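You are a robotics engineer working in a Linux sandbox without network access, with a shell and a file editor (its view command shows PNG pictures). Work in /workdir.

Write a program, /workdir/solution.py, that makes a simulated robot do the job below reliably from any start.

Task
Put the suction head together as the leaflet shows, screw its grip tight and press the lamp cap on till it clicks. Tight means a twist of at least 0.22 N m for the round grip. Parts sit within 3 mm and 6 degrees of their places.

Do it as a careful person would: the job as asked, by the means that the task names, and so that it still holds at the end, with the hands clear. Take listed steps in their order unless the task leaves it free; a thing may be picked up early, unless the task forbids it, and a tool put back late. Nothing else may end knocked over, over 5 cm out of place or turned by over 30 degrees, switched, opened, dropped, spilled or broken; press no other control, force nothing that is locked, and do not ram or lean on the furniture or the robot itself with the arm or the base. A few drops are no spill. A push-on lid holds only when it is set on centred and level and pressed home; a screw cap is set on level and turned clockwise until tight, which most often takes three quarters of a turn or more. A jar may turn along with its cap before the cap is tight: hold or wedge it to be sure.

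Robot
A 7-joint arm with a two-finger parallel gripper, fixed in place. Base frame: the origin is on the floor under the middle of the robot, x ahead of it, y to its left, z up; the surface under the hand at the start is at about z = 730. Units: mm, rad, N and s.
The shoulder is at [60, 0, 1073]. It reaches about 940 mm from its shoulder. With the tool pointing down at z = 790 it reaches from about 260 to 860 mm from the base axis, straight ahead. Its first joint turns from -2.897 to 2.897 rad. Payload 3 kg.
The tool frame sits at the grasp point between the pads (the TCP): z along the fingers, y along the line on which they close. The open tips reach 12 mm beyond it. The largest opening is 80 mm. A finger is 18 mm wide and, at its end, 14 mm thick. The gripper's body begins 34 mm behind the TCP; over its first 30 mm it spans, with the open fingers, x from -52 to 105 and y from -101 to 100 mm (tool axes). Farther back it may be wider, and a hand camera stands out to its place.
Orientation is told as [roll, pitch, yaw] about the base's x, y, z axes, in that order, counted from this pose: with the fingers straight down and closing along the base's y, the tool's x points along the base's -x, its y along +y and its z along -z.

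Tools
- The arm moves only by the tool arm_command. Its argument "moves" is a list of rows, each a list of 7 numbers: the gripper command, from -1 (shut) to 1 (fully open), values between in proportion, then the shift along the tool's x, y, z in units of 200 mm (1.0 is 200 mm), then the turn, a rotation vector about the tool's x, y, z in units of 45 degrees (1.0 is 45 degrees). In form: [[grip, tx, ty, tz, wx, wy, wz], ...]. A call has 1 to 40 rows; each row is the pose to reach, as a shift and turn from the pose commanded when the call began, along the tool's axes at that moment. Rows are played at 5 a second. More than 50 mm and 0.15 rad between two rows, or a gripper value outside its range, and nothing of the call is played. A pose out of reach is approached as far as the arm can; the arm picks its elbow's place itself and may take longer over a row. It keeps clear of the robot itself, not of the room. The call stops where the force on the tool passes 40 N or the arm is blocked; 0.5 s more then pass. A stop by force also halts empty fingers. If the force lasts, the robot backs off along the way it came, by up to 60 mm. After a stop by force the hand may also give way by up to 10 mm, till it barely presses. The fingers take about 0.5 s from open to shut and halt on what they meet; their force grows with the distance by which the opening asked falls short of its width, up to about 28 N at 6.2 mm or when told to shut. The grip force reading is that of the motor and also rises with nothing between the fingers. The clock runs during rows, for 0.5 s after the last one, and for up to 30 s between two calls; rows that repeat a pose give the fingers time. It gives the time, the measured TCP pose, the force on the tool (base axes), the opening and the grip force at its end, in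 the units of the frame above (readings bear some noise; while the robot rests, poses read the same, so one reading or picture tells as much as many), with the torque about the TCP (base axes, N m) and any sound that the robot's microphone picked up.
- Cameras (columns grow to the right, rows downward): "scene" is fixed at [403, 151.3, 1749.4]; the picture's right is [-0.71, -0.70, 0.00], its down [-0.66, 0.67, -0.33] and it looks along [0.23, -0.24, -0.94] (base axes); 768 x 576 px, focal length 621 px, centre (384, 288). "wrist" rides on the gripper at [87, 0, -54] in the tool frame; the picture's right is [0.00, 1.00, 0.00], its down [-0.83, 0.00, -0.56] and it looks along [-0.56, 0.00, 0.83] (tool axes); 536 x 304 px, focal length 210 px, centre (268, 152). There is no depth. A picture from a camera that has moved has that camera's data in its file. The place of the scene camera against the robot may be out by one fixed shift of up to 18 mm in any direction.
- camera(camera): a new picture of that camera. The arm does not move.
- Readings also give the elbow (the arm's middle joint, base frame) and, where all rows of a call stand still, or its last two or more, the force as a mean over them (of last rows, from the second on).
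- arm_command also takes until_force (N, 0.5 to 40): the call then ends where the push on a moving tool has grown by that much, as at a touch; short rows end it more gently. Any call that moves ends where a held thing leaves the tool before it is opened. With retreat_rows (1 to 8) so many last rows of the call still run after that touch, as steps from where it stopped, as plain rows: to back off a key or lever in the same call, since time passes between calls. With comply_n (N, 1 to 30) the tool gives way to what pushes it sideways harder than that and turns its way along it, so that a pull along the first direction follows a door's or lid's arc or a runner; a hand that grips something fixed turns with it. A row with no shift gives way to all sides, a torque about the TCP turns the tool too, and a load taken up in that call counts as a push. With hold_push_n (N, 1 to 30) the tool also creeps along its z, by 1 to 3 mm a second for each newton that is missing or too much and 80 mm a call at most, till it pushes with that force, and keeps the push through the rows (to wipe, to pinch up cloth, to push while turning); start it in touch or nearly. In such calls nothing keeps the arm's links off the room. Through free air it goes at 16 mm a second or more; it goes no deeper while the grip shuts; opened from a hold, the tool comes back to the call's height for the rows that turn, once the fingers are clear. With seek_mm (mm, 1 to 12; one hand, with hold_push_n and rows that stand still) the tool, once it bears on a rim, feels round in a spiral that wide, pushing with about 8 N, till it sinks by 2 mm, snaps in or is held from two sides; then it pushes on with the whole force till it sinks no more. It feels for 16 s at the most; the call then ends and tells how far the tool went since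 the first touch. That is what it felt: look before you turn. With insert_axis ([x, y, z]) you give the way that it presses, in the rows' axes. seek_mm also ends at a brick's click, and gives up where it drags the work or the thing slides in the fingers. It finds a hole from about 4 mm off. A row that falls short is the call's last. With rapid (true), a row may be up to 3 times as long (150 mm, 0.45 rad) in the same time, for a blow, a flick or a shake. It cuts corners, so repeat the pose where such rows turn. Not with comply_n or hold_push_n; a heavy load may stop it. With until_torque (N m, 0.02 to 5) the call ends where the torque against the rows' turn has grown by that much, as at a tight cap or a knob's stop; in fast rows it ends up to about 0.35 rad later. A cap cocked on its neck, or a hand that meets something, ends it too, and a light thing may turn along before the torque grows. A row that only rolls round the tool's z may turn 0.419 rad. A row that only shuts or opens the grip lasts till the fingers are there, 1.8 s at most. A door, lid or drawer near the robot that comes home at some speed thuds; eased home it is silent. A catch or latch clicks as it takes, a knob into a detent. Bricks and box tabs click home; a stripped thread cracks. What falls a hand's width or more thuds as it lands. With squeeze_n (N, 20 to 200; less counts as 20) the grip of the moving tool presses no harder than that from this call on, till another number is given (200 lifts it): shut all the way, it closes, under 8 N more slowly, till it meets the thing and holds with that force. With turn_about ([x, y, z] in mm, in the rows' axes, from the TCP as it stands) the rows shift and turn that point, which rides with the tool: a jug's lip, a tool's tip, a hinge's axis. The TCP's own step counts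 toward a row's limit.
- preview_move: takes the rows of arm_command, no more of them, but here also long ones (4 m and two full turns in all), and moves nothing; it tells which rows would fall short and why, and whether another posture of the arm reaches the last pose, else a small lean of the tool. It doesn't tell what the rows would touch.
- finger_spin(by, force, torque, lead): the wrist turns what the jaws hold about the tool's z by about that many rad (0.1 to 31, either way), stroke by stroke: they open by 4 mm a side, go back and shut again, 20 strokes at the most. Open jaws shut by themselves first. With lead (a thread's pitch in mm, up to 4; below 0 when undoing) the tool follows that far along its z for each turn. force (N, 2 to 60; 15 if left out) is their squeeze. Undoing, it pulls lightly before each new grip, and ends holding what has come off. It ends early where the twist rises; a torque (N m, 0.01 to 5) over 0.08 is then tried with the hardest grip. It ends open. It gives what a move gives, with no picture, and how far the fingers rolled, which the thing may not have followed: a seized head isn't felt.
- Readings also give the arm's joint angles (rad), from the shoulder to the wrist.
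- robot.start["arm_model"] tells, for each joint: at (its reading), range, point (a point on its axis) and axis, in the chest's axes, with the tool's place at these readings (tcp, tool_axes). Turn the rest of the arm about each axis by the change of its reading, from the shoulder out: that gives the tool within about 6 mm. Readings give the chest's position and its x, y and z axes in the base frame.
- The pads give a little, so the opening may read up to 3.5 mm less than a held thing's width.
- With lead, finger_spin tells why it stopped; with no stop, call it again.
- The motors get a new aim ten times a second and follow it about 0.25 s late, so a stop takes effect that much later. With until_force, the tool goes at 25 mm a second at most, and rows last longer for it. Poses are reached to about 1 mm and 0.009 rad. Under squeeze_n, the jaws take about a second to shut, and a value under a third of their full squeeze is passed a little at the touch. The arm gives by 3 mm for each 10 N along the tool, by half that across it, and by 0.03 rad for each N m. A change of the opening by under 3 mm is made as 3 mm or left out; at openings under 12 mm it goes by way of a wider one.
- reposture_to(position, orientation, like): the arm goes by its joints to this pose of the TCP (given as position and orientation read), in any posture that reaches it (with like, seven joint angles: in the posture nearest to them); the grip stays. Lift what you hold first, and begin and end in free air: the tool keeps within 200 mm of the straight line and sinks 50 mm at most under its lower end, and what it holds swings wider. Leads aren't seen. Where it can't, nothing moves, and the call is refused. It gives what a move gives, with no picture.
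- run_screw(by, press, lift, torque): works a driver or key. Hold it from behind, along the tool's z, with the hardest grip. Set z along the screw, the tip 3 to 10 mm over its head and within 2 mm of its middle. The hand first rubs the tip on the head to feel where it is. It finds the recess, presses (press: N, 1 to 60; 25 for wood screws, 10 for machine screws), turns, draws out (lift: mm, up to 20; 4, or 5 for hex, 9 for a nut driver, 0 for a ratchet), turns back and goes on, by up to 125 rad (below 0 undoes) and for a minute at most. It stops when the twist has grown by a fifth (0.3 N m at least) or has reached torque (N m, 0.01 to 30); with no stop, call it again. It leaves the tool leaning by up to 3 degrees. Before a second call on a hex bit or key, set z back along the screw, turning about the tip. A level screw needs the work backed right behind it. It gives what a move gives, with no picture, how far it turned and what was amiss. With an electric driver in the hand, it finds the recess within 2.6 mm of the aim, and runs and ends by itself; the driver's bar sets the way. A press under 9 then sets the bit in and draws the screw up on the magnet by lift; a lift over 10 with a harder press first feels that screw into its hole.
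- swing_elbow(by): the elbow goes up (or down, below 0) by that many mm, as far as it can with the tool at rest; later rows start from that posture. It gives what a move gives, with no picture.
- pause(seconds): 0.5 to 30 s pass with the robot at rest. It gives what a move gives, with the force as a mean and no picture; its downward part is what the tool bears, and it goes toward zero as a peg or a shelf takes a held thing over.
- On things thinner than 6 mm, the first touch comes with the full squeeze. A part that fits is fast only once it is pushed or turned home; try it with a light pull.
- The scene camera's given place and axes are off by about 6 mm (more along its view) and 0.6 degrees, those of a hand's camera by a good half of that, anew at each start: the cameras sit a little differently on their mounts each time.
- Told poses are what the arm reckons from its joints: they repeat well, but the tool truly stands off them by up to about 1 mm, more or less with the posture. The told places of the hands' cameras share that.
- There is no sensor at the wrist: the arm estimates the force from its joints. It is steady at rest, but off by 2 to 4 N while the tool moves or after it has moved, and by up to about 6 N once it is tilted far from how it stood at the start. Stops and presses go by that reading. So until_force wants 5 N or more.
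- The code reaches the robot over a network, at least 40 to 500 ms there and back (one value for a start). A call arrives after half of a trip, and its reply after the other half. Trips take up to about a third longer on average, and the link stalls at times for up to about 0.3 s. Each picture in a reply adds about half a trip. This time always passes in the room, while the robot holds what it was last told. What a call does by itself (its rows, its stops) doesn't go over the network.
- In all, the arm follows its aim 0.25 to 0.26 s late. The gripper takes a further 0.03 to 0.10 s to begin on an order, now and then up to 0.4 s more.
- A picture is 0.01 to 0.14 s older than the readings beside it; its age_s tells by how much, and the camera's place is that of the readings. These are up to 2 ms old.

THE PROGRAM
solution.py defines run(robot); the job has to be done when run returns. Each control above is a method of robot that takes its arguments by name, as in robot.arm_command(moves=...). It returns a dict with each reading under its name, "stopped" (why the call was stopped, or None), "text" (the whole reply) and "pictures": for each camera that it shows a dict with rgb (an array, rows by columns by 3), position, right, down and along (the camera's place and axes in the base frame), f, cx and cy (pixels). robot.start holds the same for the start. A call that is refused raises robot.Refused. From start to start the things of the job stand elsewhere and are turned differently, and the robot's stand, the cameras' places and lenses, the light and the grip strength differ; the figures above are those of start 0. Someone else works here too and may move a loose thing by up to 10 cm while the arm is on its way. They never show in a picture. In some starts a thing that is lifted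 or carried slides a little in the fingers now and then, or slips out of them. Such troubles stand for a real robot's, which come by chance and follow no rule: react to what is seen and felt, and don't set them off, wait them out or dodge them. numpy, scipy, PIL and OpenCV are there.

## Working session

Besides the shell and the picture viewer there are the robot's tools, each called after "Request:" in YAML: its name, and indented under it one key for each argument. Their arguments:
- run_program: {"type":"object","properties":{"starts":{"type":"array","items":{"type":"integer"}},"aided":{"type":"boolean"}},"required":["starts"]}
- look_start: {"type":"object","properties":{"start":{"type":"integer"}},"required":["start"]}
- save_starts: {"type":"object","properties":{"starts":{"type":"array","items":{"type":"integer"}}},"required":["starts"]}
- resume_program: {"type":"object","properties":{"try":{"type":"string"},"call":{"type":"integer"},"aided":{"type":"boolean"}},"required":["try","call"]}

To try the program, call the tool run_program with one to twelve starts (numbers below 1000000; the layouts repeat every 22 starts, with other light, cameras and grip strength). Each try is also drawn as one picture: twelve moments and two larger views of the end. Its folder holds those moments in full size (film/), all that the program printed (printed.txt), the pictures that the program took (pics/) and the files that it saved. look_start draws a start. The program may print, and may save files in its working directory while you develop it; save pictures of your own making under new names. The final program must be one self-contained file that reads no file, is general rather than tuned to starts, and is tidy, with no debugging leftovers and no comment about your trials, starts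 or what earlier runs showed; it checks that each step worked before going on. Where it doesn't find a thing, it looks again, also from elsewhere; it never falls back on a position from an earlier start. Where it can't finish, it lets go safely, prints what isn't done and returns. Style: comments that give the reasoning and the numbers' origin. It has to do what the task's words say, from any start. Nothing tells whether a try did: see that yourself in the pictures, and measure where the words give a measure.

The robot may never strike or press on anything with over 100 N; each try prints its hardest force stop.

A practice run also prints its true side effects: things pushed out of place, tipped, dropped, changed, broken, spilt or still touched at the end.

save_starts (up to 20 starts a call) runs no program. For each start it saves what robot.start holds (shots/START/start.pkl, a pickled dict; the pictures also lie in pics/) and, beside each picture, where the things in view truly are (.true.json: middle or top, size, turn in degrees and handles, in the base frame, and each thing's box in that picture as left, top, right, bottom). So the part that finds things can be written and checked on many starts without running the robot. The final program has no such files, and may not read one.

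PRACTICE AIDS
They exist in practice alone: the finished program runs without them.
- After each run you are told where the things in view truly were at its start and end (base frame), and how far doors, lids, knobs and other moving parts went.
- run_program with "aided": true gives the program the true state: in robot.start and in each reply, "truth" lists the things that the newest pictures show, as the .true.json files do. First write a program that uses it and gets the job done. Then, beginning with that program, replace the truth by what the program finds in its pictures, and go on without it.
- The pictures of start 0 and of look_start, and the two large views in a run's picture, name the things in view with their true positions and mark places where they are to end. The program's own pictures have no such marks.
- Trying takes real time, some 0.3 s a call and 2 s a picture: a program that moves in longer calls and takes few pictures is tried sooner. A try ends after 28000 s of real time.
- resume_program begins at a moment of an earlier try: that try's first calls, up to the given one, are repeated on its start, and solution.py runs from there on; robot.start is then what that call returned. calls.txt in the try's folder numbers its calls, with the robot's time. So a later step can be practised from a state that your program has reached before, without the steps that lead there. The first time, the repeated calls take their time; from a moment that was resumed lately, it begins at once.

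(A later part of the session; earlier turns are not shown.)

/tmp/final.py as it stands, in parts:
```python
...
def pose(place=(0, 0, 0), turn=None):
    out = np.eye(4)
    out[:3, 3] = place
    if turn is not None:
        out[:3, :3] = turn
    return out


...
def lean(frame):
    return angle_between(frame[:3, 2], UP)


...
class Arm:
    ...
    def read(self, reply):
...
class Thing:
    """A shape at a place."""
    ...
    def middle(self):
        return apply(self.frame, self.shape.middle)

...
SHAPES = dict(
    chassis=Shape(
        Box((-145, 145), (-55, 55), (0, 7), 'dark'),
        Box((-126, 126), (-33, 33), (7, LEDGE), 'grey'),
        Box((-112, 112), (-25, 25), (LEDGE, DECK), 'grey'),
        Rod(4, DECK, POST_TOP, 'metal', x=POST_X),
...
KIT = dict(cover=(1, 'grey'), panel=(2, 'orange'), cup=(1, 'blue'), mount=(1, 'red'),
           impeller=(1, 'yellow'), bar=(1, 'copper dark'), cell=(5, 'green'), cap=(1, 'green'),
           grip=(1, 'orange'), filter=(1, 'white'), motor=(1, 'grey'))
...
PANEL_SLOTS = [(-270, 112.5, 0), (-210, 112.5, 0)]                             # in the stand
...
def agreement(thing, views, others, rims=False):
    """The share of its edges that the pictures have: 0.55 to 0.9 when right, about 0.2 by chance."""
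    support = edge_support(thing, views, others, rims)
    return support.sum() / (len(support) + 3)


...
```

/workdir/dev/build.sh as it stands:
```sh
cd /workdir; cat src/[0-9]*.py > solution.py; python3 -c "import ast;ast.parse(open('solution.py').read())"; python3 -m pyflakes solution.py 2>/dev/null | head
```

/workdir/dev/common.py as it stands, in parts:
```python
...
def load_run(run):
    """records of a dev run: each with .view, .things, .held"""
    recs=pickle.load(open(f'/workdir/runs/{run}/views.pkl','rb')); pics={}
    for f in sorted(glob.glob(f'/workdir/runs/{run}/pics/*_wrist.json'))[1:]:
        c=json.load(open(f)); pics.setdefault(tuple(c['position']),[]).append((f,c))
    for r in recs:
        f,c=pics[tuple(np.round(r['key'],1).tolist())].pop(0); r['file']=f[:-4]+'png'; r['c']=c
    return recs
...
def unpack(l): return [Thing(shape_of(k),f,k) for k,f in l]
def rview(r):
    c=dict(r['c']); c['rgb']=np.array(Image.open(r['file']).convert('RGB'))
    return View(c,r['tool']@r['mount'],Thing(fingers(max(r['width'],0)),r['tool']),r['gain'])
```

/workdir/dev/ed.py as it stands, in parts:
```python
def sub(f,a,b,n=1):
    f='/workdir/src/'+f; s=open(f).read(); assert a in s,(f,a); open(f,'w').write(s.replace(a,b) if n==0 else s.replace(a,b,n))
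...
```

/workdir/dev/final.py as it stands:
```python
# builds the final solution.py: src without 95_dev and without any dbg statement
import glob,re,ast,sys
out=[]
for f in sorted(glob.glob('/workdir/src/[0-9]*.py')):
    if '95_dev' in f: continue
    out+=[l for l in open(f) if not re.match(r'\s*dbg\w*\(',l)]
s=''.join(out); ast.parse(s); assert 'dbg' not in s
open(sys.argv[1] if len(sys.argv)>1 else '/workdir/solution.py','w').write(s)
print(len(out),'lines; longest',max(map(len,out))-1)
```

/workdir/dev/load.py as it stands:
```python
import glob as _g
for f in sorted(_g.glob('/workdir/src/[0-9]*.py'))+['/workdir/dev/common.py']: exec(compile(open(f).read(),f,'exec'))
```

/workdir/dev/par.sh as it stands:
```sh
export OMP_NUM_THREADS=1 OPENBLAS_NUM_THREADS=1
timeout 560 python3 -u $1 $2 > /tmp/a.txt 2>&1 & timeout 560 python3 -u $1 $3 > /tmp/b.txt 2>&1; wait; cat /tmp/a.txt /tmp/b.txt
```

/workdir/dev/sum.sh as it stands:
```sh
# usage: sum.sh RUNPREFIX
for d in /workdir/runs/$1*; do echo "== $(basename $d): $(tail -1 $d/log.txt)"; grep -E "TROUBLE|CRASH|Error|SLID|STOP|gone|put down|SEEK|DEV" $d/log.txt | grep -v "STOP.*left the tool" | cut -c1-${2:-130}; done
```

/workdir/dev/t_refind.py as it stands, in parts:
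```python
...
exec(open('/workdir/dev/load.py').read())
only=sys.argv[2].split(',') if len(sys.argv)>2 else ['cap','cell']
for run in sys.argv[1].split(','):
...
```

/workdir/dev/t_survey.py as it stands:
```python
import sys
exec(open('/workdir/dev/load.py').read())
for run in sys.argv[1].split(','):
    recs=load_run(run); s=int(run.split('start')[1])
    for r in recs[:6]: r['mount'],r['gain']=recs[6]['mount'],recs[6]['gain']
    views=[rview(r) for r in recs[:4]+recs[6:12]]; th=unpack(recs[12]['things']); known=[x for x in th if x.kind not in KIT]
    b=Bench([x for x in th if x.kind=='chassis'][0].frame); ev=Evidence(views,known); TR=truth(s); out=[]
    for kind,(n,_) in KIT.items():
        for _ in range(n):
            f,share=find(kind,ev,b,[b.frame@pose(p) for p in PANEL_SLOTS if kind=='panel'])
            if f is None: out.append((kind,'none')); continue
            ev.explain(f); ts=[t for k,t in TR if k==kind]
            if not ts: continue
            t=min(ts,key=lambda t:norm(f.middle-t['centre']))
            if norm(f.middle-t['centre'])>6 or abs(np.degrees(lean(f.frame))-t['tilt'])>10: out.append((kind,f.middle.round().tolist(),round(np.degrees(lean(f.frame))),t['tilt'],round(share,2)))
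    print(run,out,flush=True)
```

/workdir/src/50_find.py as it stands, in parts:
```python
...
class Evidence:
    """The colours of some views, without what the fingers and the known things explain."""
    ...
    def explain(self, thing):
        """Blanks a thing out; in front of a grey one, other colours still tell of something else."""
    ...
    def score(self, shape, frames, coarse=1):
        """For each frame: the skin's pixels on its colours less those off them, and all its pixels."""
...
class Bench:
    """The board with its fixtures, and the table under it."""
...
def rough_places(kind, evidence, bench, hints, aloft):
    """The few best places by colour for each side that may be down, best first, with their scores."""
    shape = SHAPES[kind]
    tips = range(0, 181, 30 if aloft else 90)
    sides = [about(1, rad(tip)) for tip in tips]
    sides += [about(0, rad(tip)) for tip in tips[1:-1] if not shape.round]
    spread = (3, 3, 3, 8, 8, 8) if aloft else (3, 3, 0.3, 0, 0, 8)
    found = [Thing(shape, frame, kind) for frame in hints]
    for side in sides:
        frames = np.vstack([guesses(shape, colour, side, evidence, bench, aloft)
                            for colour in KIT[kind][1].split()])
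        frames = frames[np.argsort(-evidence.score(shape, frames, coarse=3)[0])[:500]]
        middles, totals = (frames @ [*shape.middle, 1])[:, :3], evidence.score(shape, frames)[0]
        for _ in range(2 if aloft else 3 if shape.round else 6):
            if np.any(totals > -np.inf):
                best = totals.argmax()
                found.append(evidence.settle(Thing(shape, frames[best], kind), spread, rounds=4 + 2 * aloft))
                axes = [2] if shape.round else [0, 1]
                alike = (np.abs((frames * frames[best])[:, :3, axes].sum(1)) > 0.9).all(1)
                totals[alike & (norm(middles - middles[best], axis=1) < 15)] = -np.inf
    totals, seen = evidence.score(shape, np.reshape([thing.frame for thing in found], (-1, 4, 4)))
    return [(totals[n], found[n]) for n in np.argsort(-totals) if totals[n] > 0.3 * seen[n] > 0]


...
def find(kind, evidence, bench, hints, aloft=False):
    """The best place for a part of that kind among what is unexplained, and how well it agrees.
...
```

```bash
cd /workdir; grep "find" runs/030_start124/log.txt | head -8; cat > /tmp/t.py <<'E'
exec(open('/workdir/dev/load.py').read())
run='030_start124'
recs=load_run(run)
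for r in recs[:6]: r['mount'],r['gain']=recs[6]['mount'],recs[6]['gain']
views=[rview(r) for r in recs[:4]+recs[6:12]]; th=unpack(recs[12]['things']); known=[x for x in th if x.kind not in KIT]
print([round(r['t']) for r in recs[:20]],[x.kind for x in th])
b=Bench([x for x in th if x.kind=='chassis'][0].frame); ev=Evidence(views,known)
cover,_=find('cover',ev,b,[]); ev.explain(cover)
hints=[b.frame@pose(p) for p in PANEL_SLOTS]
print(ev.score(SHAPES['panel'],np.array(hints)),[agreement(Thing(SHAPES['panel'],h),views,known) for h in hints])
for k in range(3):
    pl=rough_places('panel',ev,b,hints,False)
    print([(round(s),t.middle.round().tolist(),round(np.degrees(lean(t.frame)))) for s,t in pl[:6]])
    f,s=find('panel',ev,b,hints); print(f and f.middle,s)
E
python3 /tmp/t.py
```

```text
62   find  cover@[787.9,-28.0,774.7]/0 25178.32 0.68
62   find  panel@[734.3,216.1,795.7]/30 7863.45 0.28
62   find  panel@[754.1,265.7,750.4]/16 5038.85 0.36
62   find  panel@[751.1,208.5,780.0]/0 3603.31 0.69
62   find  cup@[539.3,182.4,758.6]/0 5133.87 0.78
62   find  mount@[577.1,315.7,752.1]/0 3214.84 0.80
62   find  impeller@[532.9,89.4,744.5]/0 4746.50 0.76
62   find  bar@[579.1,-263.2,745.0]/0 3690.25 0.76
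[5, 9, 15, 22, 27, 32, 38, 43, 48, 53, 57, 62, 95, 101, 134, 142, 146, 151, 157, 167] ['leaflet', 'wedge', 'rack', 'stand', 'label', 'cloth', 'chassis', 'cover', 'panel', 'panel', 'cup', 'mount', 'impeller', 'bar', 'cell', 'cell', 'cell', 'cell', 'cell', 'cap', 'grip', 'filter', 'motor']
(array([7465.44654391, 7395.36032355]), array([7637.61715875, 7537.43301308])) [np.float64(0.5546865748894692), np.float64(0.6061493274222629)]
[(7834, [738.0, 218.0, 780.0], 0), (7789, [739.0, 223.0, 780.0], 180), (7784, [746.0, 212.0, 780.0], 0), (7777, [738.0, 218.0, 780.0], 180), (7702, [738.0, 220.0, 780.0], 0), (7657, [750.0, 268.0, 780.0], 0)]
[750.28787605 268.59825663 779.58814454] 0.7078035209959319
[(7805, [738.0, 219.0, 781.0], 0), (7802, [738.0, 218.0, 780.0], 0), (7796, [739.0, 223.0, 780.0], 180), (7713, [739.0, 221.0, 780.0], 180), (7620, [748.0, 211.0, 780.0], 0), (7605, [750.0, 267.0, 780.0], 180)]
[751.04472454 208.46723768 779.94307387] 0.6721740406067885
[(7820, [738.0, 218.0, 781.0], 180), (7811, [738.0, 220.0, 781.0], 0), (7768, [746.0, 212.0, 781.0], 0), (7744, [749.0, 211.0, 780.0], 180), (7720, [739.0, 221.0, 780.0], 180), (7702, [743.0, 218.0, 780.0], 0)]
[751.05296408 208.46868437 779.93849   ] 0.6711724427792927
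```

```bash
cd /workdir; cat > /tmp/e.py <<'E'
exec(open('/workdir/dev/ed.py').read())
sub('50_find.py', """    return [(totals[n], found[n]) for n in np.argsort(-totals)""", """    totals[:len(hints)] *= 1.1                  # by colour alone, a panel fits as well between two others
    return [(totals[n], found[n]) for n in np.argsort(-totals)""")
E
python3 /tmp/e.py; sh dev/par.sh dev/t_survey.py $(ls runs | grep ^029 | paste -sd,),030_start124,030_start124 $(ls runs | grep ^030 | paste -sd,),030_start124; grep -h "find  panel" runs/02[5689]*/log.txt runs/030*/log.txt | awk '$1<130 && $NF<0.5' | wc -l
```

```text
029_start110 []
029_start111 []
029_start112 []
029_start113 []
029_start114 []
029_start115 []
029_start116 []
029_start117 []
029_start118 []
029_start119 []
029_start120 []
029_start121 []
030_start124 []
030_start124 []
030_start122 [('motor', [870.0, 207.0, 744.0], 108, 90, np.float64(0.5))]
030_start123 []
030_start124 []
030_start125 []
030_start126 []
030_start127 []
030_start128 []
030_start129 []
030_start130 []
030_start131 []
030_start145 []
030_start150 []
030_start124 []
5
```

```bash
cd /workdir; sed -i "s/        if not (m\[2\]=='cap' or int.*/        if not (m[2]!='cell' or int(m[4])>20): continue/; s/else \['cap','cell'\]/else list(KIT)/" dev/t_refind.py; sh dev/par.sh dev/t_refind.py 030_start130,030_start131,030_start150,029_start121,029_start111,029_start118,028_start106,030_start125 030_start124,030_start126,030_start128,029_start113,029_start115,029_start119,030_start122,030_start145
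```

```text
030_start130 836 cell [515.2  41.8 746.2] 90 -> None
030_start130 871 cell [514.6  36.6 746.7] 90 -> None
030_start130 931 cell [513.8  46.7 747.1] 90 -> None
030_start130 971 cell [515.4  38.9 745.9] 90 -> None
030_start130 1033 cell [514.4  41.4 737.6] 115 -> None
030_start130 21
030_start131 1275 cap [ 480.2 -267.4  735.2] 0 -> (array([ 480.6, -268.3,  736.8]), array([-1. ,  0.1,  0. ]), np.float64(0.63))
030_start131 16
030_start150 20
029_start121 501 motor [779.3 368.  753.8] 90 -> (array([767.3, 370.7, 752.9]), array([-0.98,  0.19,  0.  ]), np.float64(0.56))
029_start121 17
029_start111 14
029_start118 14
028_start106 18
030_start125 13
030_start124 17
030_start126 16
030_start128 16
029_start113 14
029_start115 14
029_start119 12
030_start122 13
030_start145 282 motor [788.  431.3 764. ] 0 -> (array([788. , 431.3, 764. ]), array([0., 0., 1.]), np.float64(0.47))
030_start145 14
```

```bash
cd /workdir; sh dev/build.sh; rm -rf /tmp/src_031; cp -r src /tmp/src_031; python3 dev/final.py /tmp/final.py
```

```text
2179 lines; longest 110
```

Request:
run_program:
  starts: [133,134,135,137,143,144,146,148,152,153,172,175]

```text
start 133: the program ran to its end; ended at 1214 s after 793 calls; force stops 0; side effects: none; picture: runs/031_start133/film.png
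truly, at the start (base frame, mm): dust cup middle [512.0, 264.0, 759.0], turned -64.0 degrees; filter cartridge middle [670.0, 331.0, 765.0], turned -10.0 degrees; motor mount middle [519.0, 127.0, 752.0], turned -29.0 degrees; fan motor middle [861.0, 249.0, 745.0], turned 89.0 degrees; impeller middle [597.0, 201.0, 744.0], turned -59.0 degrees; battery cell middle [414.0, -317.0, 763.0], turned -71.0 degrees; battery cell middle [548.0, -337.0, 770.0], turned -95.0 degrees; battery cell middle [527.0, -26.0, 770.0], turned 164.0 degrees; battery cell middle [625.0, -336.0, 770.0], turned 162.0 degrees; battery cell middle [526.0, -466.0, 763.0], turned 98.0 degrees; contact bar middle [531.0, -238.0, 744.0], turned -164.0 degrees; end panel middle [752.0, 270.0, 780.0], turned -90.0 degrees; end panel middle [752.0, 210.0, 780.0], turned -90.0 degrees; head cover middle [765.0, -20.0, 775.0], turned -90.0 degrees; round grip middle [759.0, -179.0, 764.0], turned 18.0 degrees; lamp cap middle [582.0, -320.0, 744.0], turned 140.0 degrees
truly, at the end (base frame, mm): end panel middle [640.0, -118.0, 790.0], turned -90.0 degrees; end panel middle [639.0, 118.0, 790.0], turned -90.0 degrees; head cover middle [640.0, -1.0, 799.0], turned -90.0 degrees; round grip middle [640.0, 13.0, 856.0], turned 2.0 degrees; lamp cap middle [640.0, -76.0, 837.0], turned 172.0 degrees; suction head chassis middle [640.0, 0.0, 793.0], turned -90.0 degrees; suction head kit board middle [660.0, 0.0, 742.0], turned -90.0 degrees; suction head leaflet middle [947.0, -9.0, 863.0], turned -91.0 degrees

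start 134: the program ran to its end; ended at 1046 s after 731 calls; force stops 0; side effects: none; picture: runs/031_start134/film.png
truly, at the start (base frame, mm): dust cup middle [607.0, 323.0, 759.0], turned 39.0 degrees; filter cartridge middle [817.0, 214.0, 765.0], turned -94.0 degrees; motor mount middle [523.0, 5.0, 752.0], turned -175.0 degrees; fan motor middle [682.0, 227.0, 766.0], turned -25.0 degrees; impeller middle [524.0, 210.0, 744.0], turned -5.0 degrees; battery cell middle [636.0, -234.0, 770.0], turned -172.0 degrees; battery cell middle [535.0, -181.0, 770.0], turned -45.0 degrees; battery cell middle [587.0, -403.0, 770.0], turned -180.0 degrees; battery cell middle [630.0, -384.0, 770.0], turned 135.0 degrees; battery cell middle [635.0, -455.0, 770.0], turned -2.0 degrees; contact bar middle [551.0, -274.0, 744.0], turned -45.0 degrees; end panel middle [752.0, 220.0, 780.0], turned -90.0 degrees; end panel middle [752.0, 160.0, 780.0], turned -90.0 degrees; head cover middle [795.0, -99.0, 775.0], turned 89.0 degrees; round grip middle [714.0, -240.0, 764.0], turned -10.0 degrees; lamp cap middle [492.0, -187.0, 736.0], turned -170.0 degrees
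truly, at the end (base frame, mm): end panel middle [640.0, -167.0, 790.0], turned -90.0 degrees; end panel middle [640.0, 68.0, 790.0], turned -90.0 degrees; head cover middle [640.0, -49.0, 799.0], turned -90.0 degrees; round grip middle [640.0, -36.0, 856.0], turned 5.0 degrees; lamp cap middle [640.0, -124.0, 837.0], turned -127.0 degrees; suction head chassis middle [640.0, -49.0, 793.0], turned -90.0 degrees; suction head kit board middle [660.0, -50.0, 742.0], turned -90.0 degrees; suction head leaflet middle [945.0, -125.0, 863.0], turned -90.0 degrees

start 135: the program ran to its end; ended at 1416 s after 947 calls; force stops 0; side effects: none; picture: runs/031_start135/film.png
truly, at the start (base frame, mm): dust cup middle [521.0, 239.0, 759.0], turned 149.0 degrees; filter cartridge middle [769.0, 388.0, 765.0], turned -13.0 degrees; motor mount middle [610.0, 446.0, 752.0], turned 176.0 degrees; fan motor middle [683.0, 394.0, 766.0], turned 151.0 degrees; impeller middle [581.0, 358.0, 744.0], turned 12.0 degrees; battery cell middle [467.0, -77.0, 739.0], turned -85.0 degrees; battery cell middle [543.0, -142.0, 770.0], turned 105.0 degrees; battery cell middle [531.0, -247.0, 770.0], turned 100.0 degrees; battery cell middle [586.0, -262.0, 770.0], turned -180.0 degrees; battery cell middle [616.0, -393.0, 763.0], turned -156.0 degrees; contact bar middle [545.0, -185.0, 744.0], turned 175.0 degrees; end panel middle [752.0, 320.0, 780.0], turned -90.0 degrees; end panel middle [752.0, 260.0, 780.0], turned -90.0 degrees; head cover middle [768.0, 102.0, 775.0], turned -99.0 degrees; round grip middle [765.0, -198.0, 764.0], turned 43.0 degrees; lamp cap middle [626.0, -125.0, 744.0], turned -2.0 degrees
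truly, at the end (base frame, mm): end panel middle [639.0, -68.0, 790.0], turned -90.0 degrees; end panel middle [640.0, 168.0, 790.0], turned -90.0 degrees; head cover middle [640.0, 51.0, 799.0], turned -90.0 degrees; round grip middle [640.0, 63.0, 856.0], turned 34.0 degrees; lamp cap middle [640.0, -24.0, 837.0], turned -76.0 degrees; suction head chassis middle [640.0, 50.0, 793.0], turned -90.0 degrees; suction head kit board middle [660.0, 50.0, 742.0], turned -90.0 degrees; suction head leaflet middle [948.0, -20.0, 863.0], turned -91.0 degrees

start 137: the program ran to its end; ended at 1338 s after 920 calls; force stops 0; side effects: none; picture: runs/031_start137/film.png
truly, at the start (base frame, mm): dust cup middle [335.0, 448.0, 759.0], turned 145.0 degrees; filter cartridge middle [358.0, 680.0, 765.0], turned 8.0 degrees; motor mount middle [223.0, 594.0, 752.0], turned -44.0 degrees; fan motor middle [297.0, 802.0, 766.0], turned 97.0 degrees; impeller middle [176.0, 726.0, 744.0], turned 82.0 degrees; battery cell middle [727.0, 235.0, 770.0], turned -61.0 degrees; battery cell middle [412.0, 376.0, 770.0], turned -165.0 degrees; battery cell middle [537.0, 330.0, 770.0], turned -134.0 degrees; battery cell middle [623.0, 316.0, 770.0], turned 135.0 degrees; battery cell middle [813.0, 157.0, 763.0], turned -49.0 degrees; contact bar middle [589.0, 257.0, 744.0], turned -33.0 degrees; end panel middle [376.0, 758.0, 780.0], turned -45.0 degrees; end panel middle [419.0, 716.0, 780.0], turned -45.0 degrees; head cover middle [590.0, 562.0, 775.0], turned -45.0 degrees; round grip middle [744.0, 437.0, 764.0], turned 118.0 degrees; lamp cap middle [661.0, 281.0, 744.0], turned 79.0 degrees
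truly, at the end (base frame, mm): end panel middle [572.0, 404.0, 790.0], turned -45.0 degrees; end panel middle [405.0, 572.0, 790.0], turned -45.0 degrees; head cover middle [488.0, 487.0, 799.0], turned -45.0 degrees; round grip middle [479.0, 497.0, 856.0], turned 103.0 degrees; lamp cap middle [541.0, 434.0, 837.0], turned 112.0 degrees; suction head chassis middle [488.0, 488.0, 793.0], turned -45.0 degrees; suction head kit board middle [502.0, 502.0, 742.0], turned -45.0 degrees; suction head leaflet middle [752.0, 643.0, 863.0], turned -45.0 degrees

start 143: the program ran to its end; ended at 1669 s after 1012 calls; force stops 0; side effects: none; picture: runs/031_start143/film.png
truly, at the start (base frame, mm): dust cup middle [537.0, 238.0, 759.0], turned 133.0 degrees; filter cartridge middle [769.0, 397.0, 765.0], turned -133.0 degrees; motor mount middle [513.0, 359.0, 752.0], turned -127.0 degrees; fan motor middle [870.0, 330.0, 745.0], turned 96.0 degrees; impeller middle [590.0, 356.0, 744.0], turned 32.0 degrees; battery cell middle [600.0, -211.0, 770.0], turned 160.0 degrees; battery cell middle [531.0, -15.0, 770.0], turned -85.0 degrees; battery cell middle [569.0, -246.0, 770.0], turned -73.0 degrees; battery cell middle [501.0, -252.0, 770.0], turned -163.0 degrees; battery cell middle [669.0, -433.0, 763.0], turned -117.0 degrees; contact bar middle [543.0, -151.0, 744.0], turned -156.0 degrees; end panel middle [752.0, 320.0, 780.0], turned -90.0 degrees; end panel middle [752.0, 260.0, 780.0], turned -90.0 degrees; head cover middle [765.0, 30.0, 775.0], turned -90.0 degrees; round grip middle [710.0, -141.0, 764.0], turned -152.0 degrees; lamp cap middle [618.0, -247.0, 744.0], turned -68.0 degrees
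truly, at the end (base frame, mm): end panel middle [640.0, 168.0, 790.0], turned -90.0 degrees; end panel middle [639.0, -68.0, 790.0], turned -90.0 degrees; head cover middle [639.0, 49.0, 799.0], turned -90.0 degrees; round grip middle [640.0, 63.0, 856.0], turned -143.0 degrees; lamp cap middle [639.0, -26.0, 837.0], turned -34.0 degrees; suction head chassis middle [640.0, 50.0, 793.0], turned -90.0 degrees; suction head kit board middle [660.0, 50.0, 742.0], turned -90.0 degrees; suction head leaflet middle [937.0, -34.0, 863.0], turned -90.0 degrees

start 144: the program ran to its end; ended at 1233 s after 819 calls; force stops 0; side effects: none; picture: runs/031_start144/film.png
truly, at the start (base frame, mm): dust cup middle [539.0, 302.0, 759.0], turned -28.0 degrees; filter cartridge middle [684.0, 343.0, 765.0], turned -54.0 degrees; motor mount middle [584.0, 388.0, 752.0], turned 42.0 degrees; fan motor middle [873.0, 212.0, 745.0], turned 90.0 degrees; impeller middle [521.0, 394.0, 744.0], turned 4.0 degrees; battery cell middle [558.0, -84.0, 770.0], turned -167.0 degrees; battery cell middle [617.0, -197.0, 770.0], turned -2.0 degrees; battery cell middle [514.0, -77.0, 770.0], turned -69.0 degrees; battery cell middle [562.0, -332.0, 770.0], turned 21.0 degrees; battery cell middle [660.0, -382.0, 770.0], turned -90.0 degrees; contact bar middle [529.0, -208.0, 744.0], turned 149.0 degrees; end panel middle [752.0, 270.0, 780.0], turned -90.0 degrees; end panel middle [752.0, 210.0, 780.0], turned -90.0 degrees; head cover middle [765.0, -20.0, 775.0], turned -90.0 degrees; round grip middle [801.0, -174.0, 764.0], turned -171.0 degrees; lamp cap middle [582.0, -283.0, 744.0], turned 68.0 degrees
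truly, at the end (base frame, mm): end panel middle [639.0, -118.0, 790.0], turned -90.0 degrees; end panel middle [640.0, 118.0, 790.0], turned -90.0 degrees; head cover middle [640.0, 1.0, 799.0], turned -90.0 degrees; round grip middle [640.0, 13.0, 856.0], turned 174.0 degrees; lamp cap middle [640.0, -74.0, 837.0], turned 100.0 degrees; suction head chassis middle [640.0, 0.0, 793.0], turned -90.0 degrees; suction head kit board middle [660.0, 0.0, 742.0], turned -90.0 degrees; suction head leaflet middle [941.0, -110.0, 863.0], turned -91.0 degrees

start 146: the program ran to its end; ended at 1492 s after 876 calls; force stops 0; side effects: none; picture: runs/031_start146/film.png
truly, at the start (base frame, mm): dust cup middle [540.0, 183.0, 759.0], turned -16.0 degrees; filter cartridge middle [723.0, 308.0, 765.0], turned 74.0 degrees; motor mount middle [578.0, 317.0, 752.0], turned 175.0 degrees; fan motor middle [663.0, 261.0, 766.0], turned 163.0 degrees; impeller middle [534.0, 90.0, 744.0], turned -164.0 degrees; battery cell middle [467.0, -20.0, 739.0], turned 90.0 degrees; battery cell middle [467.0, -191.0, 739.0], turned -90.0 degrees; battery cell middle [534.0, -187.0, 770.0], turned 69.0 degrees; battery cell middle [506.0, -338.0, 770.0], turned 126.0 degrees; battery cell middle [660.0, -382.0, 770.0], turned -90.0 degrees; contact bar middle [581.0, -263.0, 744.0], turned 17.0 degrees; end panel middle [752.0, 270.0, 780.0], turned -90.0 degrees; end panel middle [752.0, 210.0, 780.0], turned -90.0 degrees; head cover middle [789.0, -27.0, 775.0], turned -84.0 degrees; round grip middle [726.0, -211.0, 764.0], turned -129.0 degrees; lamp cap middle [572.0, -328.0, 744.0], turned 80.0 degrees
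truly, at the end (base frame, mm): end panel middle [640.0, -118.0, 790.0], turned -90.0 degrees; end panel middle [639.0, 118.0, 790.0], turned -90.0 degrees; head cover middle [640.0, 1.0, 799.0], turned -90.0 degrees; round grip middle [640.0, 13.0, 856.0], turned -121.0 degrees; lamp cap middle [640.0, -74.0, 837.0], turned 127.0 degrees; suction head chassis middle [640.0, 0.0, 793.0], turned -90.0 degrees; suction head kit board middle [660.0, 0.0, 742.0], turned -90.0 degrees; suction head leaflet middle [943.0, -70.0, 863.0], turned -90.0 degrees

start 148: the program ran to its end; ended at 1219 s after 811 calls; force stops 0; side effects: none; picture: runs/031_start148/film.png
truly, at the start (base frame, mm): dust cup middle [545.0, 310.0, 759.0], turned 89.0 degrees; filter cartridge middle [808.0, 394.0, 765.0], turned 45.0 degrees; motor mount middle [513.0, 372.0, 752.0], turned 27.0 degrees; fan motor middle [671.0, 263.0, 766.0], turned 67.0 degrees; impeller middle [596.0, 374.0, 744.0], turned 82.0 degrees; battery cell middle [519.0, -263.0, 770.0], turned -45.0 degrees; battery cell middle [580.0, -123.0, 770.0], turned 42.0 degrees; battery cell middle [507.0, -181.0, 770.0], turned -34.0 degrees; battery cell middle [518.0, -309.0, 770.0], turned 30.0 degrees; battery cell middle [631.0, -402.0, 739.0], turned -180.0 degrees; contact bar middle [534.0, -19.0, 744.0], turned -79.0 degrees; end panel middle [752.0, 320.0, 780.0], turned -90.0 degrees; end panel middle [752.0, 260.0, 780.0], turned -90.0 degrees; head cover middle [765.0, 30.0, 775.0], turned -90.0 degrees; round grip middle [733.0, -181.0, 764.0], turned 56.0 degrees; lamp cap middle [560.0, -247.0, 744.0], turned 7.0 degrees
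truly, at the end (base frame, mm): end panel middle [640.0, -67.0, 790.0], turned -90.0 degrees; end panel middle [639.0, 168.0, 790.0], turned -90.0 degrees; head cover middle [640.0, 49.0, 799.0], turned -90.0 degrees; round grip middle [640.0, 63.0, 856.0], turned 47.0 degrees; lamp cap middle [640.0, -26.0, 837.0], turned 38.0 degrees; suction head chassis middle [640.0, 50.0, 793.0], turned -90.0 degrees; suction head kit board middle [660.0, 50.0, 742.0], turned -90.0 degrees; suction head leaflet middle [949.0, -78.0, 863.0], turned -91.0 degrees

start 152: the program ran to its end; ended at 1546 s after 963 calls; force stops 0; side effects: none; picture: runs/031_start152/film.png
truly, at the start (base frame, mm): dust cup middle [596.0, 236.0, 759.0], turned 112.0 degrees; filter cartridge middle [737.0, 366.0, 765.0], turned 144.0 degrees; motor mount middle [567.0, 383.0, 752.0], turned 153.0 degrees; fan motor middle [865.0, 371.0, 745.0], turned -93.0 degrees; impeller middle [494.0, 184.0, 743.0], turned -126.0 degrees; battery cell middle [503.0, -144.0, 770.0], turned 166.0 degrees; battery cell middle [542.0, -101.0, 770.0], turned 25.0 degrees; battery cell middle [535.0, -243.0, 770.0], turned -125.0 degrees; battery cell middle [536.0, -19.0, 770.0], turned -110.0 degrees; battery cell middle [626.0, -351.0, 770.0], turned 136.0 degrees; contact bar middle [594.0, -237.0, 744.0], turned -89.0 degrees; end panel middle [752.0, 320.0, 780.0], turned -90.0 degrees; end panel middle [752.0, 260.0, 780.0], turned -90.0 degrees; head cover middle [765.0, 30.0, 775.0], turned -90.0 degrees; round grip middle [696.0, -195.0, 764.0], turned -120.0 degrees; lamp cap middle [524.0, 15.0, 744.0], turned 11.0 degrees
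truly, at the end (base frame, mm): end panel middle [640.0, -68.0, 790.0], turned -90.0 degrees; end panel middle [640.0, 168.0, 790.0], turned -90.0 degrees; head cover middle [640.0, 51.0, 799.0], turned -90.0 degrees; round grip middle [640.0, 63.0, 856.0], turned -131.0 degrees; lamp cap middle [640.0, -24.0, 837.0], turned 47.0 degrees; suction head chassis middle [640.0, 50.0, 793.0], turned -90.0 degrees; suction head kit board middle [660.0, 50.0, 742.0], turned -90.0 degrees; suction head leaflet middle [950.0, -56.0, 863.0], turned -90.0 degrees

start 153: the program ran to its end; ended at 1354 s after 824 calls; force stops 0; side effects: none; picture: runs/031_start153/film.png
truly, at the start (base frame, mm): dust cup middle [614.0, 288.0, 759.0], turned -134.0 degrees; filter cartridge middle [755.0, 314.0, 765.0], turned -132.0 degrees; motor mount middle [583.0, 354.0, 752.0], turned -93.0 degrees; fan motor middle [698.0, 355.0, 766.0], turned -72.0 degrees; impeller middle [520.0, 330.0, 744.0], turned -129.0 degrees; battery cell middle [528.0, -347.0, 770.0], turned -149.0 degrees; battery cell middle [553.0, -65.0, 770.0], turned -42.0 degrees; battery cell middle [459.0, 0.0, 739.0], turned -88.0 degrees; battery cell middle [588.0, -276.0, 770.0], turned 128.0 degrees; battery cell middle [666.0, -489.0, 763.0], turned 95.0 degrees; contact bar middle [526.0, -190.0, 744.0], turned 112.0 degrees; end panel middle [752.0, 270.0, 780.0], turned -90.0 degrees; end panel middle [752.0, 210.0, 780.0], turned -90.0 degrees; head cover middle [765.0, -20.0, 775.0], turned -90.0 degrees; round grip middle [745.0, -220.0, 764.0], turned -90.0 degrees; lamp cap middle [481.0, -270.0, 738.0], turned -94.0 degrees
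truly, at the end (base frame, mm): end panel middle [640.0, -118.0, 790.0], turned -90.0 degrees; end panel middle [640.0, 117.0, 790.0], turned -90.0 degrees; head cover middle [640.0, 1.0, 799.0], turned -90.0 degrees; round grip middle [640.0, 13.0, 856.0], turned -90.0 degrees; lamp cap middle [640.0, -74.0, 837.0], turned -74.0 degrees; suction head chassis middle [640.0, 0.0, 793.0], turned -90.0 degrees; suction head kit board middle [660.0, 0.0, 742.0], turned -90.0 degrees; suction head leaflet middle [940.0, -70.0, 863.0], turned -91.0 degrees

start 172: the program ran to its end; ended at 1552 s after 974 calls; force stops 0; side effects: none; picture: runs/031_start172/film.png
truly, at the start (base frame, mm): dust cup middle [589.0, 176.0, 759.0], turned -116.0 degrees; filter cartridge middle [741.0, 436.0, 765.0], turned -149.0 degrees; motor mount middle [589.0, 481.0, 752.0], turned -50.0 degrees; fan motor middle [849.0, 410.0, 766.0], turned 157.0 degrees; impeller middle [575.0, 245.0, 744.0], turned 45.0 degrees; battery cell middle [640.0, -229.0, 770.0], turned -17.0 degrees; battery cell middle [606.0, -187.0, 770.0], turned -144.0 degrees; battery cell middle [510.0, -101.0, 739.0], turned -90.0 degrees; battery cell middle [581.0, -242.0, 770.0], turned 133.0 degrees; battery cell middle [675.0, -276.0, 770.0], turned 67.0 degrees; contact bar middle [645.0, -140.0, 744.0], turned -90.0 degrees; end panel middle [802.0, 370.0, 780.0], turned -90.0 degrees; end panel middle [802.0, 310.0, 780.0], turned -90.0 degrees; head cover middle [819.0, 136.0, 775.0], turned 82.0 degrees; round grip middle [849.0, -48.0, 764.0], turned -138.0 degrees; lamp cap middle [560.0, -35.0, 744.0], turned 56.0 degrees
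truly, at the end (base frame, mm): end panel middle [691.0, 218.0, 790.0], turned 90.0 degrees; end panel middle [690.0, -18.0, 790.0], turned -90.0 degrees; head cover middle [690.0, 101.0, 799.0], turned -90.0 degrees; round grip middle [690.0, 113.0, 856.0], turned -132.0 degrees; lamp cap middle [690.0, 26.0, 837.0], turned 14.0 degrees; suction head chassis middle [690.0, 100.0, 793.0], turned -90.0 degrees; suction head kit board middle [710.0, 100.0, 742.0], turned -90.0 degrees; suction head leaflet middle [993.0, 30.0, 863.0], turned -90.0 degrees

start 175: the program ran to its end; ended at 1391 s after 813 calls; force stops 0; side effects: none; picture: runs/031_start175/film.png
truly, at the start (base frame, mm): dust cup middle [614.0, 288.0, 759.0], turned -134.0 degrees; filter cartridge middle [755.0, 314.0, 765.0], turned -132.0 degrees; motor mount middle [583.0, 354.0, 752.0], turned -93.0 degrees; fan motor middle [698.0, 355.0, 766.0], turned -72.0 degrees; impeller middle [520.0, 330.0, 744.0], turned -129.0 degrees; battery cell middle [528.0, -347.0, 770.0], turned -149.0 degrees; battery cell middle [553.0, -65.0, 770.0], turned -42.0 degrees; battery cell middle [459.0, 0.0, 739.0], turned -88.0 degrees; battery cell middle [588.0, -276.0, 770.0], turned 128.0 degrees; battery cell middle [666.0, -489.0, 763.0], turned 95.0 degrees; contact bar middle [526.0, -190.0, 744.0], turned 112.0 degrees; end panel middle [752.0, 270.0, 780.0], turned -90.0 degrees; end panel middle [752.0, 210.0, 780.0], turned -90.0 degrees; head cover middle [765.0, -20.0, 775.0], turned -90.0 degrees; round grip middle [745.0, -220.0, 764.0], turned -90.0 degrees; lamp cap middle [481.0, -270.0, 738.0], turned -94.0 degrees
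truly, at the end (base frame, mm): end panel middle [640.0, -118.0, 790.0], turned -90.0 degrees; end panel middle [639.0, 118.0, 790.0], turned -90.0 degrees; head cover middle [640.0, 1.0, 799.0], turned -90.0 degrees; round grip middle [639.0, 13.0, 856.0], turned -90.0 degrees; lamp cap middle [640.0, -74.0, 837.0], turned -74.0 degrees; suction head chassis middle [639.0, 0.0, 793.0], turned -90.0 degrees; suction head kit board middle [660.0, 0.0, 742.0], turned -90.0 degrees; suction head leaflet middle [940.0, -70.0, 863.0], turned -91.0 degrees
```

```bash
cd /workdir && diff -r src /tmp/src_031 && echo same; sh dev/sum.sh 031 | grep -v "put down\|SLID" | head -80
```

```text
same
== 031_start133: 1214 END real 1939.87 todo 0
1190   lowered left -0.47 off [-0.82,0.37] [0.3,-1.1,0.7] SEEK
== 031_start134: 1046 END real 1689.92 todo 0
== 031_start135: 1416 END real 2222.48 todo 0
129 TROUBLE mount stopped in row 8: the held thing left the tool; the commanded pose is 
758 TROUBLE cell stopped in row 5: the held thing left the tool; the commanded pose is 
1319 TROUBLE cap the cap does not sit in the jaws as it should
1395   lowered left -0.50 off [-0.69,-0.2] [0.3,1.3,2.0] SEEK
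== 031_start137: 1338 END real 2071.88 todo 0
371 TROUBLE cell stopped in row 5: the held thing left the tool; the commanded pose is 
416   gone grip@[744.2,436.6,763.9]/0 0.46
639 TROUBLE cell stopped in row 5: the held thing left the tool; the commanded pose is 
== 031_start143: 1669 END real 2725.08 todo 0
== 031_start144: 1233 END real 1955.68 todo 0
== 031_start146: 1492 END real 2230.34 todo 0
== 031_start148: 1219 END real 1961.19 todo 0
== 031_start152: 1546 END real 2392.04 todo 0
== 031_start153: 1354 END real 2095.42 todo 0
1248 TROUBLE cap the cap does not sit in the jaws as it should
1330   lowered left -0.07 off [-0.68,0.23] [-0.6,1.9,-1.4] SEEK
== 031_start172: 1552 END real 2266.19 todo 0
== 031_start175: 1391 END real 2115.73 todo 0
1365   lowered left -0.77 off [-0.91,0.29] [-0.8,-0.9,1.7] SEEK
```

```bash
cd /workdir && python3 dev/final.py && wc -l solution.py && python3 -m py_compile solution.py && grep -n "dbg\|open(\|truth\|start 0\|trial\|earlier run" solution.py | head -20
```

```text
2179 lines; longest 110
2179 solution.py
```

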